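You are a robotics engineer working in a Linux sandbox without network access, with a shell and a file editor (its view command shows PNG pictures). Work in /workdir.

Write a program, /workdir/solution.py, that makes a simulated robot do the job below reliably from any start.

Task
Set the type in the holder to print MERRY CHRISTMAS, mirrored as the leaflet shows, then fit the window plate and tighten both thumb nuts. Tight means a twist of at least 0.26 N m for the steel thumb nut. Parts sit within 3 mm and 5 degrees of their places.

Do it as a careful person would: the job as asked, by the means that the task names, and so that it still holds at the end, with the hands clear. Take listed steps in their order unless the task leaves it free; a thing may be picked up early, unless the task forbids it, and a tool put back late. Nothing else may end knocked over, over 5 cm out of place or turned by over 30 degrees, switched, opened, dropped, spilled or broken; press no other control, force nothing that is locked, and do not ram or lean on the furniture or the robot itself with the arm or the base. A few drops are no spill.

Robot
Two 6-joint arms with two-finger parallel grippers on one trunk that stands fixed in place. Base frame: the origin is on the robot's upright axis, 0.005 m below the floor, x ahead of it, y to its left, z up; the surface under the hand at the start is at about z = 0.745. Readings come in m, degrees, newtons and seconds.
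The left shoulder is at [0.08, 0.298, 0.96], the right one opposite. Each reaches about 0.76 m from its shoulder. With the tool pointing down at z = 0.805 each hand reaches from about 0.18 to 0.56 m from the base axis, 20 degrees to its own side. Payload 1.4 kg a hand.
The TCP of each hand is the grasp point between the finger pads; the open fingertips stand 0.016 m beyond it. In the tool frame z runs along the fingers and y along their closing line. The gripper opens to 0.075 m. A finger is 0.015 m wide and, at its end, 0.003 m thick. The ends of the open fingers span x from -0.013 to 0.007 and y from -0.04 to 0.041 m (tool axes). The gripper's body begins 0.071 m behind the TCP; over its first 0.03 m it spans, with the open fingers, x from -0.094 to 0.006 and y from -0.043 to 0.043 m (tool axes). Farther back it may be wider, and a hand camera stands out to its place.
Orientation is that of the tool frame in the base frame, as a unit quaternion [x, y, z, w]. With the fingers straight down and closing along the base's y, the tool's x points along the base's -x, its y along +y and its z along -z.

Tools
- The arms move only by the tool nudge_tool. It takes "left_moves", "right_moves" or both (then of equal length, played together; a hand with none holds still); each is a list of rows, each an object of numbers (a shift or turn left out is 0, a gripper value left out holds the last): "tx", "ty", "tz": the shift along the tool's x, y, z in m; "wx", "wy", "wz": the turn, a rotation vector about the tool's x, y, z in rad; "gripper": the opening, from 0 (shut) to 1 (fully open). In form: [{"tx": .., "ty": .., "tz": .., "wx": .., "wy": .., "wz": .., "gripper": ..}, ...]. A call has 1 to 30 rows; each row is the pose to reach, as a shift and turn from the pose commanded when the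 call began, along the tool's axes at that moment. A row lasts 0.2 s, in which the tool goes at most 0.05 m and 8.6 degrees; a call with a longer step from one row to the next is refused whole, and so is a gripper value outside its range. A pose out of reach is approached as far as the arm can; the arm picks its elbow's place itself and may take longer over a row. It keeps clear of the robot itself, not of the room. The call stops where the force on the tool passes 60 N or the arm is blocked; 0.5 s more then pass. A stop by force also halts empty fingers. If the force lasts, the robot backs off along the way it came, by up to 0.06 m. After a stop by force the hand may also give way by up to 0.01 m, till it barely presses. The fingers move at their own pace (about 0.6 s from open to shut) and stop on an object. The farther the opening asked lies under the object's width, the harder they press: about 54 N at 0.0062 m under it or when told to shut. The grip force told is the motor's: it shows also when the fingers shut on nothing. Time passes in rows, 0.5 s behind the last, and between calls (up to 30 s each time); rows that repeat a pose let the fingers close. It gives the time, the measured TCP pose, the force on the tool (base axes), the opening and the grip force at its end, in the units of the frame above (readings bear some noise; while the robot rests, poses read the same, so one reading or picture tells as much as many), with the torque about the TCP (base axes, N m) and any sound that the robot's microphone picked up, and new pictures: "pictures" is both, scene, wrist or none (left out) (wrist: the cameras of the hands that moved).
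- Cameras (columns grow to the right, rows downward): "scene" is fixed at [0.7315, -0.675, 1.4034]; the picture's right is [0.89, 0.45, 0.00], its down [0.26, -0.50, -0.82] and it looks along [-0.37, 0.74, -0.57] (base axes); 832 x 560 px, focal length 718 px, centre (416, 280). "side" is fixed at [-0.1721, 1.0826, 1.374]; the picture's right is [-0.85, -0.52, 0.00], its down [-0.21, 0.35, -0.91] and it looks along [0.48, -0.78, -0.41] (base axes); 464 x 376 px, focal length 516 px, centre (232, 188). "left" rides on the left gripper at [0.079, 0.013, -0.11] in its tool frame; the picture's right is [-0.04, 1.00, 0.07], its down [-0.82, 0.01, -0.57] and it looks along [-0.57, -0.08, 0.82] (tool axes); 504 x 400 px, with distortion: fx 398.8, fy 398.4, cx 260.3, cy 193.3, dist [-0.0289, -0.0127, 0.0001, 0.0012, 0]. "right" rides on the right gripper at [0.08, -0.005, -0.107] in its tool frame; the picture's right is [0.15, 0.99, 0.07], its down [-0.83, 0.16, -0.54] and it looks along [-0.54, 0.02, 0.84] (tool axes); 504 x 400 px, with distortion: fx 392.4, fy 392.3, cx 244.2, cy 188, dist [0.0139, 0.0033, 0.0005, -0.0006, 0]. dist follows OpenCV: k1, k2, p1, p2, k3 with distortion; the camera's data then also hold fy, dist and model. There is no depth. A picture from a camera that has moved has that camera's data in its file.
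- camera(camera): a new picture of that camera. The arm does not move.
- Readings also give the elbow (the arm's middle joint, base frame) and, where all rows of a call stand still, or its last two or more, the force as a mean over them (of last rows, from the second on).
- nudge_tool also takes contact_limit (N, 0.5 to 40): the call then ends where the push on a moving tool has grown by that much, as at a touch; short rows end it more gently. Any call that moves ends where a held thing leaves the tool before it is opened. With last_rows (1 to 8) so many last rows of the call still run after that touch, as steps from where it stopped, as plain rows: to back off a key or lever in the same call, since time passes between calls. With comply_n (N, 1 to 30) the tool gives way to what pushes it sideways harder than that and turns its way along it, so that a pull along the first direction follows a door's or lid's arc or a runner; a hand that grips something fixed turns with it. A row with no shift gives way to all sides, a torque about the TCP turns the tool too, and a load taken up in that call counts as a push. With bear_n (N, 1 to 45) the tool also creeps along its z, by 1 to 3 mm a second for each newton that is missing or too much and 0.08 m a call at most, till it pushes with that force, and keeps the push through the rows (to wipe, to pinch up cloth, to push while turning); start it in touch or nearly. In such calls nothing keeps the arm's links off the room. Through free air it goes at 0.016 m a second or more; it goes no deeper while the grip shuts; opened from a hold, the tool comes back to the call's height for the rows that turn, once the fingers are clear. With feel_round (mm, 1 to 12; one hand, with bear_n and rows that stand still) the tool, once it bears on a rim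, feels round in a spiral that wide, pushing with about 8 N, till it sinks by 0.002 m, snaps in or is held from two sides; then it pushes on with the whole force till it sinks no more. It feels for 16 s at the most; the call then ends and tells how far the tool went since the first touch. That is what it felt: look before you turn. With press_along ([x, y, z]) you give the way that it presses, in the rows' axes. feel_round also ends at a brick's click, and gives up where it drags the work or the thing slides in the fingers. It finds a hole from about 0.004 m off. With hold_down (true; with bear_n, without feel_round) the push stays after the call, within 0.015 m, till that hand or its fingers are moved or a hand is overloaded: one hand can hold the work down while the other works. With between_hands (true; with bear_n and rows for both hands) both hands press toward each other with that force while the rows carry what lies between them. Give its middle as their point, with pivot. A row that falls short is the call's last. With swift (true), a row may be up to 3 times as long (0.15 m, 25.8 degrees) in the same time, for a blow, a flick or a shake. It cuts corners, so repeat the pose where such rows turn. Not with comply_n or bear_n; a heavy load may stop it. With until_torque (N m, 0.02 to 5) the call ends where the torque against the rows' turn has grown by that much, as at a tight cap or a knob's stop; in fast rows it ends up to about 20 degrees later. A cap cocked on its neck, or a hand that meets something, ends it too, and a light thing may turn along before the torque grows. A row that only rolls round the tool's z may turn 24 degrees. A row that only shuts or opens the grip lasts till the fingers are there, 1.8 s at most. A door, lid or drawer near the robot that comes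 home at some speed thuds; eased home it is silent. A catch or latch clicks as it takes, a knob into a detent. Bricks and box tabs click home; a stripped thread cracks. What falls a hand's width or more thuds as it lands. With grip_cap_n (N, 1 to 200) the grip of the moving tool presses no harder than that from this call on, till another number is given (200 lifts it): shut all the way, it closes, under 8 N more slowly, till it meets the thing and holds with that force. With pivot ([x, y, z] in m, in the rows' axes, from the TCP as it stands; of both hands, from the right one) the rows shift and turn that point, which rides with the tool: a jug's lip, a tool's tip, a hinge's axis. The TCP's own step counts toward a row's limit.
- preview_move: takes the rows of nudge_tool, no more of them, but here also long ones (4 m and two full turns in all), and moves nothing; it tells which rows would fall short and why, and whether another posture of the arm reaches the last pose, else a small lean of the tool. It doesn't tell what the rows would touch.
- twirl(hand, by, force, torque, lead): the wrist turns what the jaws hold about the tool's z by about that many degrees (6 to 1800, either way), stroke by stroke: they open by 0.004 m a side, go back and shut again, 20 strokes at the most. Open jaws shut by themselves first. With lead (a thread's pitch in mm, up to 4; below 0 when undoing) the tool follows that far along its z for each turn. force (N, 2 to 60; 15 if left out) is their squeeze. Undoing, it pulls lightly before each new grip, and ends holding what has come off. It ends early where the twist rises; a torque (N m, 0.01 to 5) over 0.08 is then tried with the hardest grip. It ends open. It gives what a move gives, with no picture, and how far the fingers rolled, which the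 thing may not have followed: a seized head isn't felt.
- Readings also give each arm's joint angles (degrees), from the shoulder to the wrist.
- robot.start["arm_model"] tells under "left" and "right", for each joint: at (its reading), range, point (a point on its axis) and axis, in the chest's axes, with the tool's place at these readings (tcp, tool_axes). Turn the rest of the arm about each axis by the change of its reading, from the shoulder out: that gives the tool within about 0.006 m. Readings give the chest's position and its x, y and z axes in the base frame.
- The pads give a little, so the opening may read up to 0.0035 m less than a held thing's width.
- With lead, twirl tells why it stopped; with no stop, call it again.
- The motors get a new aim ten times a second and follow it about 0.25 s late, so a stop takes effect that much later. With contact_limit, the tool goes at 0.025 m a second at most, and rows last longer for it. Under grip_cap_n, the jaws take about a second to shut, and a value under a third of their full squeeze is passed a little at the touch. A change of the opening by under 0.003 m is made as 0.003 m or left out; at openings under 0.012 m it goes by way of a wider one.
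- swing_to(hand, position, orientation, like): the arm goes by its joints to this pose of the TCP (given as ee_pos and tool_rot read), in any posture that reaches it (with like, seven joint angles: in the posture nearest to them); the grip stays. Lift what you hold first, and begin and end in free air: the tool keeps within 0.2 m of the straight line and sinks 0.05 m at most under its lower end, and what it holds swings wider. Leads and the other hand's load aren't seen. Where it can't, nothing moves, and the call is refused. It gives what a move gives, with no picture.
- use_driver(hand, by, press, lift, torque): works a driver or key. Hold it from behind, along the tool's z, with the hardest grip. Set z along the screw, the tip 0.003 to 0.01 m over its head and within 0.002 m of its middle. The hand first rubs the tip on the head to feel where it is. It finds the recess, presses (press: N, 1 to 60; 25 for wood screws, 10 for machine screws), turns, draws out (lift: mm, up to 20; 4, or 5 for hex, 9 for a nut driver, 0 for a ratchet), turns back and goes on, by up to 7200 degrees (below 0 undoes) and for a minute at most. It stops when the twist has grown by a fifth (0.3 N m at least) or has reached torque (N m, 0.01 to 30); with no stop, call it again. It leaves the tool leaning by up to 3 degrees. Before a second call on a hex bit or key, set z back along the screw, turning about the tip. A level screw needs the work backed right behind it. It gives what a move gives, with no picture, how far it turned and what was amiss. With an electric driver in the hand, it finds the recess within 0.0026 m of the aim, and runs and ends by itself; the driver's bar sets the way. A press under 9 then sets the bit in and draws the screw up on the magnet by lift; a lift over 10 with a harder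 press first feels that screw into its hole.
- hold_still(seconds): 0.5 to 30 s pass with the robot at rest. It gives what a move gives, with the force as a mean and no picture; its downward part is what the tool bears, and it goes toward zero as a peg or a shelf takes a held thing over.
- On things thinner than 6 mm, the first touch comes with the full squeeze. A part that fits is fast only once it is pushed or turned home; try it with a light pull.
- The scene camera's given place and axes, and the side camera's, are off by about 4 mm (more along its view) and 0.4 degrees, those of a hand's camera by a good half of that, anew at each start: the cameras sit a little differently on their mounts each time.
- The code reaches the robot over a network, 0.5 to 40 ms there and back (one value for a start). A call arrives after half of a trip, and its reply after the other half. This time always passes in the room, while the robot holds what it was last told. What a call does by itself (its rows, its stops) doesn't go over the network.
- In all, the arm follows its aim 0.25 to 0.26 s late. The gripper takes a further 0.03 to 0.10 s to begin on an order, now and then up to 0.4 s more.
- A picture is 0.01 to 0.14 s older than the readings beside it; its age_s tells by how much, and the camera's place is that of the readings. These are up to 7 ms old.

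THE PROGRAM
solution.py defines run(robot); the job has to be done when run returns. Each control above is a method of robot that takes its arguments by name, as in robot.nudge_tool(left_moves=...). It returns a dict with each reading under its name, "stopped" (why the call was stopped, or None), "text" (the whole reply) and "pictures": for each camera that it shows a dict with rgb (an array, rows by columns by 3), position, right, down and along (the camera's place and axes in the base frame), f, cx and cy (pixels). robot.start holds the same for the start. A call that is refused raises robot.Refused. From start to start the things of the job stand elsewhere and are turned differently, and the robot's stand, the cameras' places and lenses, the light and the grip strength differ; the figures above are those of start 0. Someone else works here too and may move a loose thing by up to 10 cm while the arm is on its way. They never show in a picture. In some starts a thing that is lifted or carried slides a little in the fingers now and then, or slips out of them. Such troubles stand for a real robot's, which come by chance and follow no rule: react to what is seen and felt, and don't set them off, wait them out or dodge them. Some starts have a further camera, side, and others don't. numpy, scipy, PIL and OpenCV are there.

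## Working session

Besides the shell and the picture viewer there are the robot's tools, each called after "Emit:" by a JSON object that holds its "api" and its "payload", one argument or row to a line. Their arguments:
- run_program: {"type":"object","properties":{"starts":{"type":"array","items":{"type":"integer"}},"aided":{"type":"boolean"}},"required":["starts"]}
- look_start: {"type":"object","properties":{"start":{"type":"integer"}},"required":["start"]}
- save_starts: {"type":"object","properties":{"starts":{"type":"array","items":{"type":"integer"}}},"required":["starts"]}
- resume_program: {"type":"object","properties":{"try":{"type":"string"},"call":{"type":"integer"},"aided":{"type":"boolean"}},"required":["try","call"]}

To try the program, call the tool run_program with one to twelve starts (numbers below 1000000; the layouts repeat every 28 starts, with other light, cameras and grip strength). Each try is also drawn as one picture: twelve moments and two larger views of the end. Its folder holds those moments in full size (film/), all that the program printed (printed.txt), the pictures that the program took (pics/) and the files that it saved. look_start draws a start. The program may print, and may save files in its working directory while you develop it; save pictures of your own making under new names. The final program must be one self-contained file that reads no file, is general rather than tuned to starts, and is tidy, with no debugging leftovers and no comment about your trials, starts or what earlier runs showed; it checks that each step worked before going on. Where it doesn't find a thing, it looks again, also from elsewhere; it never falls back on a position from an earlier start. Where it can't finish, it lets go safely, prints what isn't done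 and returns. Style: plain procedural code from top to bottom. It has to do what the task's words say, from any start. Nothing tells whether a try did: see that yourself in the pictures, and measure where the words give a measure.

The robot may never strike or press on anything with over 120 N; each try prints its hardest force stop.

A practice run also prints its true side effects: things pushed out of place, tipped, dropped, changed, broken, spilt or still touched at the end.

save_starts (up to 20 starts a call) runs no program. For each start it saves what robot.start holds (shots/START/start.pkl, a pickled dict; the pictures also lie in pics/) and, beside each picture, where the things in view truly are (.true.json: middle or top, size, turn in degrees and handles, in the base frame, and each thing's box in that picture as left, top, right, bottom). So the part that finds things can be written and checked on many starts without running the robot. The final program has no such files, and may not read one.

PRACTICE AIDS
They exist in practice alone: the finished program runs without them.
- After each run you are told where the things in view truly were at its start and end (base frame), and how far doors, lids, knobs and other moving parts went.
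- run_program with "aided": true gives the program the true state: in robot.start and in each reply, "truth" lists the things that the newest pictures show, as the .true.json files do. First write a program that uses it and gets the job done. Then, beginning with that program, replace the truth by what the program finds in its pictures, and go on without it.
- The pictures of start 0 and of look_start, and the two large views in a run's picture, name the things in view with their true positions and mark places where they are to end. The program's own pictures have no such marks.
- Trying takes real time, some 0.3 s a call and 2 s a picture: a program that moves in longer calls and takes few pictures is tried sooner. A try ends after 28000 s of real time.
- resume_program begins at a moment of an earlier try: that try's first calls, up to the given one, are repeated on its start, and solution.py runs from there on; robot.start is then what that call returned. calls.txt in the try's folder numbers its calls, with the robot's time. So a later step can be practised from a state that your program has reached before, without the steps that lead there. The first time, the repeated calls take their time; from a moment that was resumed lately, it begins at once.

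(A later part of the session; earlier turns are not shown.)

```bash
cd /workdir && wc -l src/* && cat src/a_head.py src/b_geometry.py src/c_motion.py
```

```text
    55 src/a_head.py
   150 src/b_geometry.py
   218 src/c_motion.py
   216 src/d_vision.py
   136 src/e_shapes.py
   133 src/f_calibrate.py
   241 src/g_recognise.py
   136 src/h_survey.py
   158 src/i_plan.py
   164 src/j_handle.py
   144 src/k_arrange.py
   205 src/l_type.py
   119 src/m_plate.py
   185 src/n_nuts.py
  2260 total
"""Set the type MERRY CHRISTMAS in its holder, fit the window plate and tighten both thumb nuts."""
import contextlib
import functools
import itertools

import cv2
import numpy as np
from numpy.lib.stride_tricks import sliding_window_view
from numpy.linalg import inv, norm
from scipy.optimize import least_squares
from scipy.spatial.transform import Rotation

MM, DEG = 0.001, np.pi / 180

# The far and the near row, each from the robot's right to its left, as the leaflet shows them. * is a snowflake.
ROWS = ("*MERRY*", "CHRISTMAS")
# The twist for the nuts, in N m at the motor: the 0.26 asked for, and a margin for the wrist's friction.
TIGHT = 0.45

# The robot. Both arms are reckoned with the same joint signs, from an upright upper arm and a level forearm.
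HANDS = ("left", "right")
OTHER = {"left": "right", "right": "left"}
SIDE = {"left": 1, "right": -1}
SHOULDER = {hand: np.array([0.06, 0.3 * SIDE[hand], 0.96]) for hand in HANDS}
JOINT_AXES = (2, 1, 1, 1, 0, 2)
LINKS = np.array([[0.02, 0, 0], [0, 0, 0.264], [0.245, 0, 0.06], [0, 0, -0.074], [0, 0, 0], [-0.044, 0, -0.1663]])
JOINT_RANGE = np.array([[-140, -86, -74, -176, -86, -116], [140, 116, 83, -4, 86, 116]]) * DEG
LINK_MASS = (0, 1.3, 1.0, 0.45, 0.4, 0.6)
LINK_CENTRE = np.array([[0, 0, 0], [0, 0, 0.13], [0.12, 0, 0.03], [0.04, 0, -0.074], [0, 0, -0.035], [0, 0, -0.076]])
SAG = np.array([0, 0.06, -0.03, 0.55, 0.75, 0]) * DEG
PLAY = np.array([0.14, 0.04, 0.02, 0.02, 0.04, 0.06]) * DEG
LAG = np.array([0.1, 0.1, 0.07, 0.26, 0.27, 0.26])
FRICTION = np.array([0.6, 0.55, 0.55, 0.87, 0.93, 0.9]) * DEG
LOAD_FRICTION = np.array([0, 0.12, 0.1, 0, 0, 0]) * DEG
DROOP = np.array([0, -0.029, -0.025, 0, 0, 0]) * DEG
STIFFNESS = np.array([70, 60, 70, 5, 5, 5])
ERROR_SPREAD = np.r_[0.003, 0.003, 0.012, np.array([0.2, 0.3, 0.6, 0.3, 0.4, 0.6, 4, 3, 4]) * DEG, [0.25] * 6]
MOUNT_SPREAD = np.repeat((0.002, 0.25 * DEG), 3)
FULL_OPENING, GAPE = 0.075, 0.014
TIP = np.array([0, 0, 0.016])
WEIGHTS = {"block": 0.06, "nut": 0.4, "plate": 1.3}

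# The work is reckoned in a frame in which the mat's top has this height; each arm is calibrated to that frame.
MAT_TOP = 0.748
TABLE_TOP = MAT_TOP - 0.008
TRAVEL_HEIGHT = MAT_TOP + 0.09

arms = {}
world = {}


class Unfinished(Exception):
    """A step of the job could not be done."""


# ---------------------------------------------------------------- geometry

def turn(vector):
    """Rotation matrices of rotation vectors."""
    vector = np.asarray(vector, float)
    return Rotation.from_rotvec(vector.reshape(-1, 3)).as_matrix().reshape(vector.shape[:-1] + (3, 3))


def turn_vector(matrix):
    return Rotation.from_matrix(matrix).as_rotvec()


def shift(x=0.0, y=0.0, z=0.0):
    """Poses (4 x 4) of plain shifts."""
    xyz = np.stack(np.broadcast_arrays(x, y, z), -1)
    pose = np.zeros(xyz.shape[:-1] + (4, 4)) + np.eye(4)
    pose[..., :3, 3] = xyz
    return pose


def spin(axis, angle):
    """Poses (4 x 4) of plain turns about axis 0, 1 or 2."""
    a, b = (axis + 1) % 3, (axis + 2) % 3
    pose = np.zeros(np.shape(angle) + (4, 4)) + np.eye(4)
    pose[..., a, a] = pose[..., b, b] = np.cos(angle)
    pose[..., b, a] = np.sin(angle)
    pose[..., a, b] = -np.sin(angle)
    return pose


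def pose_of(position, axes):
    pose = np.eye(4)
    pose[:3, :3], pose[:3, 3] = axes, position
    return pose


def displaced(pose, step):
    """The pose shifted by step[:3] and turned about its own origin by step[3:]."""
    return pose_of(pose[:3, 3] + step[:3], turn(step[3:]) @ pose[:3, :3])


def offset(pose, start):
    """The step that displaces start to pose."""
    return np.r_[pose[:3, 3] - start[:3, 3], turn_vector(pose[:3, :3] @ start[:3, :3].T)]


def apply(pose, points):
    return np.asarray(points) @ pose[:3, :3].T + pose[:3, 3]


def heading(pose):
    return np.arctan2(pose[..., 1, 0], pose[..., 0, 0])


def wrap(angle, period=2 * np.pi):
    return (angle + period / 2) % period - period / 2


def tool_pose(position, yaw, pitch):
    """Fingers down, closing across the direction yaw and leaning along it by pitch."""
    return shift(*position) @ spin(2, yaw) @ spin(1, np.pi - pitch)


# ---------------------------------------------------------------- the arms' kinematics

def joint_frames(hand, q):
    """The frame of each of the six joints, and last that of the tool."""
    frames, pose = [], shift(*SHOULDER[hand])
    for j in range(6):
        pose = pose @ spin(JOINT_AXES[j], q[..., j])
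        frames.append(pose)
        pose = pose @ shift(*LINKS[j])
    return frames + [pose @ spin(1, np.pi)]


def forward(hand, q):
    return joint_frames(hand, q)[-1]


def jacobian(hand, q, point=(0, 0, 0)):
    """Shift and turn of a point of the tool for each joint's turn."""
    frames = joint_frames(hand, q)
    axes = np.stack([frame[..., :3, axis] for frame, axis in zip(frames, JOINT_AXES)], -1)
    levers = (frames[-1] @ np.r_[point, 1])[..., :3, None] - np.stack([frame[..., :3, 3] for frame in frames[:6]], -1)
    return np.concatenate([np.cross(axes, levers, axis=-2), axes], -2)


def inverse(hand, pose):
    """Joint angles of tool poses; for one that is too far the arm is all but straight."""
    axes = pose[..., :3, :3] * [-1, 1, -1]
    wrist = pose[..., :3, 3] - axes @ LINKS[5] - SHOULDER[hand]
    azimuth = np.arctan2(wrist[..., 1], wrist[..., 0])
    local = spin(2, -azimuth)[..., :3, :3] @ axes
    pitch = np.arctan2(local[..., 0, 2], local[..., 2, 2])
    side = -np.arcsin(np.clip(local[..., 1, 2], -1, 1))
    roll = np.arctan2(local[..., 1, 0], local[..., 1, 1])
    out = np.hypot(wrist[..., 0], wrist[..., 1]) - LINKS[0, 0] - LINKS[3, 2] * np.sin(pitch)
    up = wrist[..., 2] - LINKS[3, 2] * np.cos(pitch)
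    upper, fore = LINKS[1, 2], norm(LINKS[2])
    cosine = (out ** 2 + up ** 2 - upper ** 2 - fore ** 2) / (2 * upper * fore)
    bend = np.arccos(np.clip(cosine, -1, np.cos(2 * DEG)))
    lift = np.arctan2(out, up) - np.arctan2(fore * np.sin(bend), upper + fore * np.cos(bend))
    elbow = bend - np.arctan2(LINKS[2, 0], LINKS[2, 2])
    return np.stack([azimuth, lift, elbow, pitch - lift - elbow, side, roll], -1)


def weight_torque(hand, q):
    """Roughly what the arm's own weight asks of each joint."""
    frames = joint_frames(hand, q)
    torque, mass, moment = np.zeros(np.shape(q)), 0.0, 0.0
    for j in range(5, 0, -1):
        mass += LINK_MASS[j]
        moment = moment + LINK_MASS[j] * (frames[j] @ np.r_[LINK_CENTRE[j], 1])[..., :2]
        lever, axis = moment - mass * frames[j][..., :2, 3], frames[j][..., :2, JOINT_AXES[j]]
        torque[..., j] = 9.81 * (lever[..., 0] * axis[..., 1] - lever[..., 1] * axis[..., 0])
    return torque


def joint_errors(hand, q, errors):
    """What the joints are off by besides their fixed offsets: their sag, and a correction in the readings that
    makes up for the wrist's offsets at the tool and fades as the elbow straightens."""
    correction = np.array([0.227 * errors[9], -0.19 * errors[10], 0.0035 - 0.035 * errors[9], 0, -0.6 * DEG, 0])
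    step = correction + np.zeros(np.shape(q))
    step[..., :3] += np.cross(correction[3:], forward(hand, q)[..., :3, 3] - [0.5, 0, MAT_TOP])
    change = np.linalg.solve(jacobian(hand, q), step[..., None])[..., 0]
    change *= 8 * DEG / np.maximum(np.abs(change).max(-1, keepdims=True), 8 * DEG)
    return change + SAG * (1 + errors[12:18]) * weight_torque(hand, q)


def true_pose(hand, q, errors):
    """Where the tool truly is at the readings q. errors: of the arm's base (6), joints (6) and sag (6)."""
    q = q + errors[6:12]
    return base_error(errors) @ forward(hand, q + joint_errors(hand, q, errors))


def base_error(errors):
    return displaced(shift(0.5, 0, MAT_TOP), errors[:6]) @ shift(-0.5, 0, -MAT_TOP)


def readings_for(hand, pose, rounds=4):
    """The joint readings at which the tool truly has these poses, and their room to the limits."""
    errors = arms[hand]["errors"]
    true = q = inverse(hand, inv(base_error(errors)) @ pose)
    for _ in range(rounds):
        q = true - joint_errors(hand, np.clip(q, *JOINT_RANGE), errors)
    q = q - errors[6:12]
    room = np.minimum(q - JOINT_RANGE[0], JOINT_RANGE[1] - q).min(-1)
    return q, np.minimum(room, true[..., 2] - JOINT_RANGE[0, 2])


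# ---------------------------------------------------------------- the hands' shape

def finger_points():
    """Points all over one finger, from its inner face at y = 0."""
    points = []
    for depth in np.r_[0:32:4, 34:91:8] * MM:
        flare = np.interp(depth, (0, 0.03, 0.05, 0.06, 0.066), (0.0055, 0.033, 0.054, 0.072, 0.094))
        thickness = np.interp(depth, (0, 0.028, 0.07), (0.002, 0.007, 0.022))
        points += [(x, y, TIP[2] - depth) for x in np.linspace(-flare, 0.006, 4 + int(flare / 0.011))
                   for y in (0, thickness)]
    return np.array(points)


FINGER = finger_points()
CORNERS = np.array(list(itertools.product((-1, 1), repeat=3)))
CAMERA_BODY = np.vstack([CORNERS * 0.577, np.eye(3), -np.eye(3)]) * [0.014, 0.02, 0.014] + [0.008, 0, -0.02]
GRIPPER_BODY = CORNERS * [0.05, 0.043, 0.015] - [0.044, 0, 0.086]


def fingers(width):
    return [(FINGER + [0, width / 2, 0]) * [1, side, 1] for side in (1, -1)]


def hand_points(hand, width):
    return np.vstack(fingers(width) + [arms[hand]["camera"][:3, 3] + CAMERA_BODY, GRIPPER_BODY])


def hand_places(hand, poses, width):
    return hand_points(hand, width) @ np.swapaxes(poses[..., :3, :3], -1, -2) + poses[..., None, :3, 3]


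def lowest(hand, poses, width=FULL_OPENING):
    return (poses[..., 2, :3] @ hand_points(hand, width).T).min(-1) + poses[..., 2, 3]


# ---------------------------------------------------------------- moving

def take_readings(reply):
    for hand in HANDS:
        arm, side = arms[hand], SIDE[hand]
        q = (np.delete(reply[hand + "_joint angles"], 2) - [0, 0, 90, 90, 90, 0]) * DEG * [-side, 1, 1, 1, side, side]
        slope = jacobian(hand, q)[:3]
        miss = reply[hand + "_ee_pos"] - forward(hand, q)[:3, 3]
        arm["q"] = q = q + slope.T @ np.linalg.solve(slope @ slope.T + 0.01 * np.eye(3), miss)
        arm["links"] = np.clip(arm.get("links", q), q - PLAY, q + PLAY)
        arm["width"] = reply[hand + "_gripper_width"]
        arm["held"] = arm.get("held") if arm["width"] > 0.002 else None
    return reply


def tool(hand):
    return true_pose(hand, arms[hand]["links"], arms[hand]["errors"])


def swing(hand, pose):
    """Go to a pose as the motors read it; this also makes the commanded pose known."""
    take_readings(world["robot"].swing_to(hand=hand, position=pose[:3, 3].tolist(),
                                          orientation=Rotation.from_matrix(pose[:3, :3]).as_quat().tolist()))
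    arms[hand].update(command=pose, aim=inverse(hand, pose))


def command(hand, joint_rows, width=None, **options):
    """Give the motors a list of aims, one for each row."""
    arm, poses = arms[hand], []
    for pose in forward(hand, np.asarray(joint_rows)):
        last = poses[-1] if poses else arm["command"]
        step = offset(pose, last)
        parts = 1 + int(max(norm(step[:3]) / 0.049, norm(step[3:]) / (8.4 * DEG)))
        poses += [displaced(last, step * (k + 1) / parts) for k in range(parts)]
    while poses:
        back, rows = inv(arm["command"]), []
        while poses and len(rows) < 30:
            step = offset(back @ poses[0], np.eye(4))
            if norm(step[3:]) > 2.0:
                break
            rows.append(dict(zip(("tx", "ty", "tz", "wx", "wy", "wz"), step.round(7).tolist())))
            arm["command"] = poses.pop(0)
        if width is not None:
            rows[0]["gripper"] = float(np.clip(width / FULL_OPENING, 0, 1))
        reply = take_readings(world["robot"].nudge_tool(**{hand + "_moves": rows}, **options))
        if reply["stopped"] or "out of reach" in reply["text"]:
            arm.update(command=forward(hand, arm["q"]), aim=arm["q"])
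            with contextlib.suppress(world["robot"].Refused):
                swing(hand, arm["command"])
            return reply
    arm["aim"] = np.array(joint_rows[-1])
    return reply


def dead_band(hand, q):
    """The middle and the half width of the band of aims in which friction keeps each joint still."""
    arm, load = arms[hand], weight_torque(hand, q)
    back, forth = arm["drag"]
    middle = DROOP * load + (back + forth) / 2
    if arm["held"]:
        middle += WEIGHTS[arm["held"]["kind"]] * jacobian(hand, q, arm["hold"][:3, 3])[..., 2, :] / STIFFNESS
    return middle, FRICTION + LOAD_FRICTION * np.abs(load) + (forth - back) / 2


def follow(hand, path, width=None):
    """Lead the joints along a path, one point a row, aiming ahead by their friction and lag."""
    path = np.vstack([arms[hand]["q"], path])
    speed = np.gradient(np.vstack([path[0], path, path[-1]]), axis=0)[1:-1] / 0.2
    middle, friction = dead_band(hand, path)
    rows = path + middle + friction * np.tanh(speed / (0.1 * DEG)) + LAG * speed
    return command(hand, np.clip(np.vstack([rows, path[-1] + middle[-1]]), *JOINT_RANGE), width)


def grip(hand, width, force=200):
    """Open or shut the fingers while the arm stays as it is."""
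    command(hand, [arms[hand]["aim"]] * 3, width, grip_cap_n=force)
    return arms[hand]["width"]


def miss_of(hand, links, goal, point):
    there = shift(*point)
    return offset(goal @ there, true_pose(hand, links, arms[hand]["errors"]) @ there)


def step_to(hand, goal, slack, point=TIP, pace=0.006, width=None):
    """One short move. The big joints stick and slip, so it uses as few of them as the slack allows.

    slack: how far the point may end off sideways and in height, and the tool in tilt and in yaw."""
    arm, allowed = arms[hand], np.repeat(slack, (2, 1, 2, 1))
    for big in ((), (1,), (0,), (0, 1), (1, 2), (0, 1, 2)):
        joints, links = list(big) + [3, 4, 5], arm["links"].copy()
        for _ in range(3):
            slope = jacobian(hand, links + arm["errors"][6:12], point)[:, joints] / allowed[:, None]
            pull = slope.T @ (miss_of(hand, links, goal, point) / allowed)
            links[joints] += np.linalg.solve(slope.T @ slope + 100 * np.eye(len(joints)), pull)
        if np.abs(miss_of(hand, links, goal, point) / allowed).max() < 0.8:
            break
    change = links - arm["links"]
    start, moving = arm["q"], np.abs(change) > 0.03 * DEG
    target = np.clip(np.where(moving, links + PLAY * np.sign(change), start), *JOINT_RANGE)
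    rows = 1 + int(max(norm(miss_of(hand, arm["links"], goal, point)[:3]), 0.1 * np.abs(change).max()) / pace)
    follow(hand, np.linspace(start, target, rows + 1)[1:], width)
    return target - start, arm["q"] - start


def steer(hand, goal, slack, point=TIP, tries=6, touching=False):
    """Bring the tool to a pose close by. What it learns of the joints' friction is kept unless it touches something."""
    arm, drag = arms[hand], arms[hand]["drag"]
    for count in range(tries + 1):
        there = np.all(np.abs(miss_of(hand, arm["links"], goal, point)) < np.repeat(slack, (2, 1, 2, 1)))
        dbg("   steer", miss_of(hand, arm["links"], goal, point) / np.repeat((MM, DEG), 3))
        if there or count == tries:
            arm["drag"] = drag if touching else arm["drag"]
            return there
        wanted, got = step_to(hand, goal, slack, point)
        short = np.clip(wanted - got, -0.4 * DEG, 0.4 * DEG) * [wanted < -0.05 * DEG, wanted > 0.05 * DEG]
        arm["drag"] = np.clip(arm["drag"] + 0.3 * short, -0.6 * DEG, 0.6 * DEG)


def ramp(count):
    """How much of a move is done after each row, for one that takes so many rows at full speed."""
    rows = np.arange(int(count) + 3)
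    progress = np.cumsum(np.minimum(np.minimum(rows + 1, rows[::-1] + 0.4), 3))
    return progress / progress[-1]


def raised(hand, pose):
    """The pose lifted clear of everything on the table; far out, it also comes a little nearer."""
    lift = max(TRAVEL_HEIGHT - lowest(hand, pose), 0)
    inward = (SHOULDER[hand] - pose[:3, 3]) * [1, 1, 0]
    poses = shift(*(np.linspace(0, lift, 6)[:, None] * inward / norm(inward) + [0, 0, lift]).T) @ pose
    return poses[np.minimum(readings_for(hand, poses)[1], 10 * DEG).argmax()]


def travel(hand, goal, width=None):
    """Up, across above the things, and down to the goal."""
    arm, start = arms[hand], tool(hand)
    up = readings_for(hand, np.linspace(start, raised(hand, start), 4))[0]
    down = readings_for(hand, np.linspace(raised(hand, goal), goal, 4))[0]
    across = np.linspace(up[-1], down[0], 12)[1:-1]
    poses = true_pose(hand, across, arm["errors"])
    points = hand_places(hand, poses, FULL_OPENING)
    if arm["held"]:
        points = np.hstack([points, [apply(pose @ arm["hold"], arm["held"]["shape"]["corners"]) for pose in poses]])
    lift = np.maximum(TRAVEL_HEIGHT - points[..., 2], 1.3 * (0.015 - leaflet_room(points)) if "leaflet" in world else 0)
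    across[:, 1] -= np.maximum(lift / np.maximum(norm((points - SHOULDER[hand])[..., :2], axis=2), 0.2), 0).max(1)
    path = np.clip(np.vstack([arm["q"], up[1:], across, down]), *JOINT_RANGE)
    poses = forward(hand, path)
    steps = np.array([offset(b, a) for a, b in zip(poses, poses[1:])])
    effort = np.max([norm(steps[:, :3] / [0.04, 0.04, 0.02], axis=1), norm(steps[:, 3:], axis=1) / (6.5 * DEG),
                     np.abs(np.diff(path, axis=0)).max(1) / (8 * DEG)], axis=0)
    effort = np.r_[0, np.cumsum(effort + 1e-6)]
    progress = effort[-1] * ramp(effort[-1])
    follow(hand, np.array([np.interp(progress, effort, joint) for joint in path.T]).T, width)
    arm["links"] = arm["q"]


def rest_pose(hand):
    return tool_pose((0.24, 0.53 * SIDE[hand], 0.92), 40 * DEG * SIDE[hand], 10 * DEG)


def work_with(hand):
    """Get the other hand out of the way."""
    other = OTHER[hand]
    if norm(offset(rest_pose(other), tool(other))[:3]) > 0.05:
        travel(other, rest_pose(other))


def wake(robot):
    world.clear()
    world.update(robot=robot, unit=1.03 * MM, things=[], reserved=[], sightings=[])
    for hand in HANDS:
        picture = robot.start["pictures"][hand]
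        axes = Rotation.from_matrix(np.c_[picture["right"], picture["down"], picture["along"]]).as_matrix()
        read = pose_of(robot.start[hand + "_ee_pos"], Rotation.from_quat(robot.start[hand + "_tool_rot"]).as_matrix())
        mount = inv(read) @ pose_of(picture["position"], axes)
        arms[hand] = {"mount": mount, "camera": mount, "errors": np.zeros(18), "drag": np.zeros((2, 6)),
                      "optics": optics_of(picture)}
    for hand in HANDS:
        swing(hand, rest_pose(hand))
    take_readings(robot.hold_still(seconds=0.5))
```

```bash
cd /workdir && cat src/d_vision.py src/e_shapes.py
```

```text
# ---------------------------------------------------------------- pictures

def optics_of(picture):
    lens = [[picture["f"], 0, picture["cx"] - 0.5], [0, picture.get("fy", picture["f"]), picture["cy"] - 0.5], [0, 0, 1]]
    return {"lens": np.array(lens), "dist": np.array(picture.get("dist", np.zeros(5)), float),
            "free": np.pad(np.ones(np.subtract(picture["rgb"].shape[:2], 6), np.float32), 3)}


def view_of(picture, pose):
    """A picture with its lens, its place and its brightness slopes."""
    rgb = picture["rgb"].astype(np.float32)
    soft = cv2.GaussianBlur(rgb, (0, 0), 0.8)
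    level = np.sqrt((cv2.blur(rgb.mean(2), (21, 21)) + 10) / 100)[..., None]
    return dict(optics_of(picture), pose=pose, rgb=cv2.GaussianBlur(rgb, (0, 0), 0.5),
                du=cv2.Sobel(soft, -1, 1, 0) / (8 * level), dv=cv2.Sobel(soft, -1, 0, 1) / (8 * level))


def blot(mask, pixels):
    outline = cv2.convexHull(pixels.round().astype(np.int32))
    cv2.fillConvexPoly(mask, outline, 0)
    cv2.polylines(mask, [outline], True, 0, 9)


def past_fingers(hand, width):
    """The part of a hand's picture that the hand itself leaves free."""
    view = dict(arms[hand]["optics"], pose=arms[hand]["camera"])
    free = view["free"].copy()
    for points in fingers(width) + [CORNERS * [0.05, 0.06, 0.01] - [0.043, 0, 0.079]]:
        blot(free, project(view, points))
    return free


def look(hand):
    arm = arms[hand]
    view = view_of(world["robot"].camera(camera=hand)["pictures"][hand], tool(hand) @ arm["camera"])
    return dict(view, free=past_fingers(hand, arm["width"]), hand=hand, links=arm["links"])


def project(view, points):
    """Pixels of points; those behind or far beside the camera land outside the picture."""
    local = (points - view["pose"][:3, 3]) @ view["pose"][:3, :3]
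    depth = np.maximum(local[..., 2], 1e-4)
    x, y = np.clip(local[..., 0] / depth, -1.1, 1.1), np.clip(local[..., 1] / depth, -1.1, 1.1)
    k1, k2, p1, p2, _ = view["dist"]
    r2 = x * x + y * y
    bulge = 1 + r2 * (k1 + k2 * r2)
    x, y = x * bulge + 2 * p1 * x * y + p2 * (r2 + 2 * x * x), y * bulge + p1 * (r2 + 2 * y * y) + 2 * p2 * x * y
    lens = view["lens"]
    return np.stack([x * lens[0, 0] + lens[0, 2], y * lens[1, 1] + lens[1, 2]], -1)


def sight_lines(view, pixels):
    flat = cv2.undistortPoints(np.asarray(pixels, float).reshape(-1, 1, 2), view["lens"], view["dist"])[:, 0]
    return np.c_[flat, np.ones(len(flat))] @ view["pose"][:3, :3].T


def sample(image, pixels):
    """The image's values at pixels, 0 outside it."""
    flat = pixels.reshape(-1, 2).astype(np.float32)
    padded = np.zeros((len(flat) // 1024 + 1, 1024, 2), np.float32)
    padded.reshape(-1, 2)[:len(flat)] = flat
    values = cv2.remap(image, padded, None, cv2.INTER_LINEAR).reshape((-1,) + image.shape[2:])
    return values[:len(flat)].reshape(pixels.shape[:-1] + image.shape[2:])


def redness(rgb):
    """Above 0 for wood, well below 0 for the mat."""
    return (rgb[..., 0] - rgb[..., 1]) / (rgb[..., 0] + rgb[..., 1] + 10)


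def level_grid(low, high, z, step):
    """Points of a level plane: x grows with the row, y with the column."""
    x, y = np.meshgrid(np.arange(low[0], high[0], step), np.arange(low[1], high[1], step), indexing="ij")
    return np.stack([x, y, np.full_like(x, z)], -1)


def behind(eye, points, boxes, slack=0.2 * MM):
    """Which points are hidden from the eye by boxes (pairs of corners), all in one frame."""
    pace = (1 / (points - eye + 1e-12)).T
    a, b = (boxes[:, 0] + slack - eye)[..., None] * pace, (boxes[:, 1] - slack - eye)[..., None] * pace
    enter, leave = np.minimum(a, b).max(1), np.maximum(a, b).min(1)
    return ((enter < leave) & (enter < 1) & (leave > 0)).any(0)


def in_sight(view, shape, pose, covers=()):
    """The edge points of a shape at pose that the view shows. covers: (boxes, pose) of things in the way."""
    eye = view["pose"][:3, 3]
    own_eye, edges = apply(inv(pose), eye), shape["edges"]
    towards = own_eye - edges[:, :3]
    facing = (towards * edges[:, 6:9]).sum(1) >= 0.17 * norm(towards, axis=1) * norm(edges[:, 6:9], axis=1)
    edges = edges[facing & (sample(view["free"], project(view, apply(pose, edges[:, :3]))) > 0.99)]
    edges = edges[~behind(own_eye, edges[:, :3], shape["boxes"])]
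    for boxes, place in covers:
        back = inv(place)
        edges = edges[~behind(apply(back, eye), apply(back @ pose, edges[:, :3]), boxes, -0.7 * MM)]
    return edges


def edge_pixels(view, edges, pose):
    """Points, pixels and pixel normals (to the darker side, if one is known) of edge points."""
    points = apply(pose, edges[:, :3])
    pixels = project(view, points)
    along = project(view, points + 1e-4 * edges[:, 3:6] @ pose[:3, :3].T) - pixels
    return points, pixels, along[:, ::-1] * [-1, 1] / (norm(along, axis=1)[:, None] + 1e-12)


def edge_strength(view, pixels, normals, signed):
    """How strong an edge runs through each pixel across its normal."""
    du, dv = sample(view["du"], pixels), sample(view["dv"], pixels)
    nu, nv = normals[..., :1].astype(np.float32), normals[..., 1:].astype(np.float32)
    across, along = du * nu + dv * nv, du * nv - dv * nu
    size = np.sqrt(np.einsum("...k,...k", across, across) / 2.5)
    return np.where(signed, -across[..., 0], size), np.sqrt(np.einsum("...k,...k", along, along) / 2.5)


def edge_merit(view, pixels, normals, signed):
    across, along = edge_strength(view, pixels, normals, signed)
    clear = np.maximum(across - 1.5 * along - 0.4, 0)
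    return clear / (clear + 1.5)


def merits(views, shape, pose, shifts, covers=()):
    """How well (0 to 1) the shape's edges are borne out at the pose moved by each of the shifts."""
    total, count = np.zeros(len(shifts)), 0.1 * len(shape["edges"])
    for view in views:
        edges = in_sight(view, shape, pose, covers)
        if len(edges):
            points, _, normals = edge_pixels(view, edges, pose)
            pixels = project(view, points + shifts[:, None])
            total += edge_merit(view, pixels, normals, edges[:, 6:9].any(1)).sum(1)
            count += len(edges)
    return total / count


def merit(views, shape, pose, covers=()):
    return merits(views, shape, pose, np.zeros((1, 3)), covers)[0]


def edge_matches(view, edges, pose, reach):
    """Points and normals of edge points, the picture's edge nearest to each, and the weight of that match."""
    points, pixels, normals = edge_pixels(view, edges, pose)
    steps = np.arange(-reach - 0.5, reach + 0.6, 0.5)
    line = pixels[:, None] + steps[:, None] * normals[:, None]
    across, along = edge_strength(view, line, normals[:, None], edges[:, 6:9].any(1)[:, None])
    left, middle, right = across[:, :-2], across[:, 1:-1], across[:, 2:]
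    clear = np.maximum(middle - along[:, 1:-1] - 0.4, 0) * ((middle >= left) & (middle > right))
    best = (np.sqrt(clear) * np.exp(-(steps[1:-1] / reach) ** 2)).argmax(1)
    left, middle, right, clear = (a[np.arange(len(best)), best] for a in (left, middle, right, clear))
    found = steps[best + 1] + 0.25 * np.clip((right - left) / np.maximum(2 * middle - left - right, 1e-6), -1, 1)
    return points, normals, pixels + found[:, None] * normals, clear / (clear + 2.5)


def fit(views, shape, pose, spread, reaches=(4, 2.5, 1.5), covers=(), axes=np.eye(3), prior=None):
    """Refine a pose on the edges in the views. spread: how far it may be off, in shift and turn about axes.

    Gives the pose and the information matrix that the pictures alone lend it."""
    prior = pose if prior is None else prior
    frame = np.kron(np.eye(2), axes)
    firmness = frame @ np.diag(1 / np.square(spread)) @ frame.T
    information = np.zeros((6, 6))
    for reach in reaches:
        seen = [(view, in_sight(view, shape, pose, covers)) for view in views]
        matches = [(view, edges[:, :3]) + edge_matches(view, edges, pose, reach)[1:] for view, edges in seen if len(edges)]
        for _ in range(3):
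            information, pull = np.zeros((6, 6)), firmness @ offset(prior, pose)
            for view, own, normals, found, weight in matches:
                points = apply(pose, own)
                pixels = project(view, points + 1e-5 * np.eye(4, 3)[:, None])
                slope = ((pixels[:3] - pixels[3]) * normals).sum(2).T / 1e-5
                slope = np.c_[slope, np.cross(points - pose[:3, 3], slope)]
                miss = ((found - pixels[3]) * normals).sum(1)
                trust = weight / (1 + (miss / (0.4 * reach)) ** 2) / 0.7 ** 2
                information += (slope * trust[:, None]).T @ slope
                pull += slope.T @ (trust * miss)
            pose = displaced(pose, np.linalg.solve(information + firmness, pull))
    return pose, information


def edge_line(start, end, step, face=(0, 0, 0)):
    """Edge points: place, direction and, where the face to its left is the brighter one, that face's normal."""
    start, end = np.array(start, float), np.array(end, float)
    length = norm(end - start) + 1e-9
    count = max(1, round(length / step))
    places = start + (np.arange(count)[:, None] + 0.5) / count * (end - start)
    return np.c_[places, np.tile(np.r_[(end - start) / length, face], (count, 1))]


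def edge_loop(corners, z, step, face=(0, 0, 0)):
    return np.vstack([edge_line((*a, z), (*b, z), step, face) for a, b in zip(corners, corners[1:] + corners[:1])])


def rectangle(half_x, half_y, y=0.0):
    return [(-half_x, y - half_y), (half_x, y - half_y), (half_x, y + half_y), (-half_x, y + half_y)]


def circle(radius, count, x=0.0):
    return [(x + radius * np.cos(a), radius * np.sin(a)) for a in np.arange(count) * 2 * np.pi / count]


def box(half_x, half_y, bottom, top, x=0.0, y=0.0):
    return np.array([[x - half_x, y - half_y, bottom], [x + half_x, y + half_y, top]])


def shape_of(edges, boxes, unit):
    boxes = np.array(boxes) * unit
    corners = np.vstack([(low + high) / 2 + CORNERS * (high - low) / 2 for low, high in boxes])
    middle = (corners.min(0) + corners.max(0)) / 2
    return {"edges": np.vstack(edges) * np.r_[[unit] * 3, [1] * 6], "boxes": boxes, "corners": corners, "middle": middle,
            "radius": norm(corners - middle, axis=1).max()}


def square_shifts(reach, step):
    line = np.arange(-round(reach / step), round(reach / step) + 1) * step
    return np.array([(x, y, 0) for x in line for y in line])


# ---------------------------------------------------------------- the parts' shapes, in 260ths of the holder's length

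UP = (0, 0, 1)
HOLDER_HEIGHT, POCKET_DEPTH, STUD_X, STUD_HEIGHT = 19.5, 6.5, 115, 18.5
POCKET_ENDS, POCKET_Y, BLOCK_WIDTH = (61.8, 79.3), (21, -21), 17
PLATE_THICKNESS, NUT_RADIUS, NUT_HEIGHT, FACE_HEIGHT = 4, 13, 10, 28.5

# The mirrored type faces: stroke width, half width and half height of the face, and strokes as x, y, x, y, ...
FACES = {
    "A": (2.1, 9, 6.1, [(-5.1, -7, 0, 7, 5.1, -7), (-3, -2, 3, -2)]),
    "C": (2.2, 9, 9, [(-4.6, 3.4, -2.3, 5.2, 1, 5.4, 3.4, 4.2, 4.6, 1.4, 4.6, -1.4, 3.4, -4.2, 1, -5.4, -2.3, -5.2,
                       -4.6, -3.4)]),
    "E": (2.6, 5.4, 6.7, [(-6, 5.8, 6, 5.8), (-6, -5.8, 6, -5.8), (4, -6, 4, 6), (-3.7, 0, 4, 0)]),
    "H": (2.5, 9, 6.2, [(-4, -7, -4, 7), (4, -7, 4, 7), (-4, 0.2, 4, 0.2)]),
    "I": (2.9, 9, 7.1, [(0, -7, 0, 7)]),
    "M": (1.5, 9, 7, [(-3.7, -7, -3.7, 7), (3.7, -7, 3.7, 7), (-3.4, 7, 0, -6.3, 3.4, 7)]),
    "R": (2.3, 9, 6.2, [(4.1, -7, 4.1, 7), (4, 5.4, -1.8, 5.5, -4.3, 3.7, -4.3, 1.3, -2, -0.6, 4, -0.4),
                        (-1.3, -0.8, -5.2, -7)]),
    "S": (2.4, 9, 9, [(-4, 4.5, -1.3, 6, 2, 5.8, 4.1, 4, 3.6, 1.4, -4, -0.9, -4.7, -4, -2.1, -5.8, 2.3, -5.7, 4.5, -3.9)]),
    "T": (2.8, 5.8, 7, [(-6, 6.1, 6, 6.1), (0, -7, 0, 6)]),
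    "Y": (2.5, 9, 6.8, [(-4.9, 7, 0, -1, 4.9, 7), (0, -1, 0, -7)]),
    "*": (1.2, 9, 9, [(0, 0, 0, 6.9), (-2, 6.05, 0, 4.15, 2, 6.05)]),
}


def holder_shape(unit):
    """Origin in the middle of the top face, y toward the short pocket."""
    edges = [edge_loop(rectangle(130, 42), 0, 4), edge_loop(rectangle(130, 42), -HOLDER_HEIGHT, 8)]
    for half_length, y in zip(POCKET_ENDS, POCKET_Y):
        edges += [edge_loop(rectangle(half_length, 13.2, y)[::-1], 0, 4, UP),
                  edge_loop(rectangle(half_length, 13.2, y), -POCKET_DEPTH, 6, UP)]
    boxes = [box(130, 42, -HOLDER_HEIGHT, -POCKET_DEPTH), box(130, 7.8, -HOLDER_HEIGHT, 0)]
    for side in (1, -1):
        boxes += [box(130, 3.9, -HOLDER_HEIGHT, 0, 0, side * 38.1), box(25.35, 42, -HOLDER_HEIGHT, 0, side * 104.65),
                  box(34.1, 21, -HOLDER_HEIGHT, 0, side * 95.9, 21), box(3, 3, -1, STUD_HEIGHT, side * STUD_X)]
    return shape_of(edges, boxes, unit)


def plate_shape(unit):
    """Origin in the middle of the lower face, y toward the short window."""
    side = [(97.5, -40), (97.5, -17), (134, -17), (134, 17), (97.5, 17), (97.5, 40)]
    edges = [edge_loop(circle(3.5, 10, x), PLATE_THICKNESS, 3) for x in (STUD_X, -STUD_X)]
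    for z, step in ((PLATE_THICKNESS, 4), (0, 8)):
        edges += [edge_loop(corners, z, step) for corners in
                  (side + [(-x, -y) for x, y in side], rectangle(81.5, 10.7, -21), rectangle(64, 10.7, 21))]
    parts = [(81.5, 10.3, 0, 0)]
    for s in (1, -1):
        parts += [(97.5, 4.15, 0, s * 35.85), (8, 40, s * 89.5, 0), (16.75, 20, s * 80.75, 20), (26.25, 17, s * 107.75, 0)]
    return shape_of(edges, [box(a, b, 0, PLATE_THICKNESS, x, y) for a, b, x, y in parts], unit)


def nut_shape(unit):
    """Origin in the middle of the lower face."""
    edges = [edge_loop(circle(NUT_RADIUS, 40), NUT_HEIGHT, 9), edge_loop(circle(3, 14)[::-1], NUT_HEIGHT, 9, UP)]
    return shape_of(edges, [box(NUT_RADIUS * np.cos(a), NUT_RADIUS * np.sin(a), 0, NUT_HEIGHT)
                            for a in np.array([22, 45, 68]) * DEG], unit)


@functools.cache
def ink(sign):
    """A type face as seen from above: 20 x 20 units, ten pixels to the unit, rows along its y."""
    width, half_width, half_height, strokes = FACES[sign]
    image = np.zeros((201, 201), np.uint8)
    for stroke, angle in itertools.product(strokes, np.arange(6 if sign == "*" else 1) * 60 * DEG):
        corners = np.reshape(stroke, (-1, 2)) @ spin(2, angle)[:2, :2]
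        cv2.polylines(image, [np.int32(corners * 10 + 100.5)], False, 1, round(width * 10 - 0.5))
    away = np.abs(np.arange(-100, 101)) / 10
    return image * (away <= half_width) * (away[:, None] <= half_height)


@functools.cache
def block_shape(unit, sign=None):
    """Origin in the middle of the foot's sole, y toward the letter's head."""
    edges = [edge_loop(rectangle(8.5, 12.5), z, 2.5) for z in (0, 5.7)] + [edge_loop(rectangle(8.25, 9.3), 27.8, 1.5)]
    for y in (1, -1):
        edges.append(edge_line((-8.5, 9.4 * y, 5.7), (8.5, 9.4 * y, 5.7), 2.5))
        for x in (8.5, -8.5):
            edges += [edge_line((x, 9.4 * y, 6.5), (x, 9.4 * y, 26.5), 2), edge_line((x, 12.5 * y, 0), (x, 12.5 * y, 5.7), 2)]
    for outline in cv2.findContours(ink(sign), cv2.RETR_LIST, cv2.CHAIN_APPROX_NONE)[0] if sign else ():
        edges.append(edge_loop((outline[::15, 0] / 10 - 10).tolist(), FACE_HEIGHT, 9, UP))
    return shape_of(edges, [box(8.5, 12.5, 0, 5.7), box(8.5, 9.4, 0, 27.8)], unit)


def battens_shape(unit):
    """The two battens under the plate, in its frame."""
    return shape_of([np.zeros((0, 9))], [box(9, 50, -10, 0, x) for x in (86, -86)], unit)


def thing_of(kind, pose, sign=None):
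    unit = world["unit"]
    shape = block_shape(unit, sign) if kind == "block" else \
        {"holder": holder_shape, "plate": plate_shape, "battens": battens_shape, "nut": nut_shape}[kind](unit)
    return {"kind": kind, "sign": sign, "shape": shape, "pose": pose}


def middle_of(thing):
    return apply(thing["pose"], thing["shape"]["middle"])


def top_edges(thing):
    edges = thing["shape"]["edges"]
    return edges[edges[:, 2] > edges[:, 2].max() - 0.0012]


def whole_shape(thing):
    """A thing's edges and boxes; the holder's go together with those of what sits in it."""
    edges, boxes = [thing["shape"]["edges"]], [thing["shape"]["boxes"]]
    for other in seated_things() if thing["kind"] == "holder" else ():
        seat = other["seat"]
        edges.append((top_edges(other).reshape(-1, 3) @ seat[:3, :3].T).reshape(-1, 9) + np.r_[seat[:3, 3], np.zeros(6)])
        boxes.append(np.sort(apply(seat, other["shape"]["boxes"]), axis=1))
    return dict(thing["shape"], edges=np.vstack(edges), boxes=np.vstack(boxes))


def covers_for(thing):
    """The other things that may hide a part of this one."""
    others = [other for other in world["things"] if other is not thing and not ("seat" in other and thing["kind"] == "holder")]
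    return [(other["shape"]["boxes"], other["pose"]) for other in others
            if norm(middle_of(other) - middle_of(thing)) < thing["shape"]["radius"] + other["shape"]["radius"] + 0.07]


def off_mat(points):
    """How far points lie outside the mat's outline (below 0: inside)."""
    return (np.abs(apply(inv(world["mat"]), points))[..., :2] - world["mat size"]).max(-1)


def floor_at(points):
    return np.where(off_mat(points) < 0, MAT_TOP, TABLE_TOP)


def resting(shape, axes, place, floor):
    """The pose with these axes whose middle is over the place and whose lowest corner is on the floor."""
    x, y, _ = place - axes[:3, :3] @ shape["middle"]
    return pose_of((x, y, floor - (shape["corners"] @ axes[2, :3]).min()), axes[:3, :3])
```

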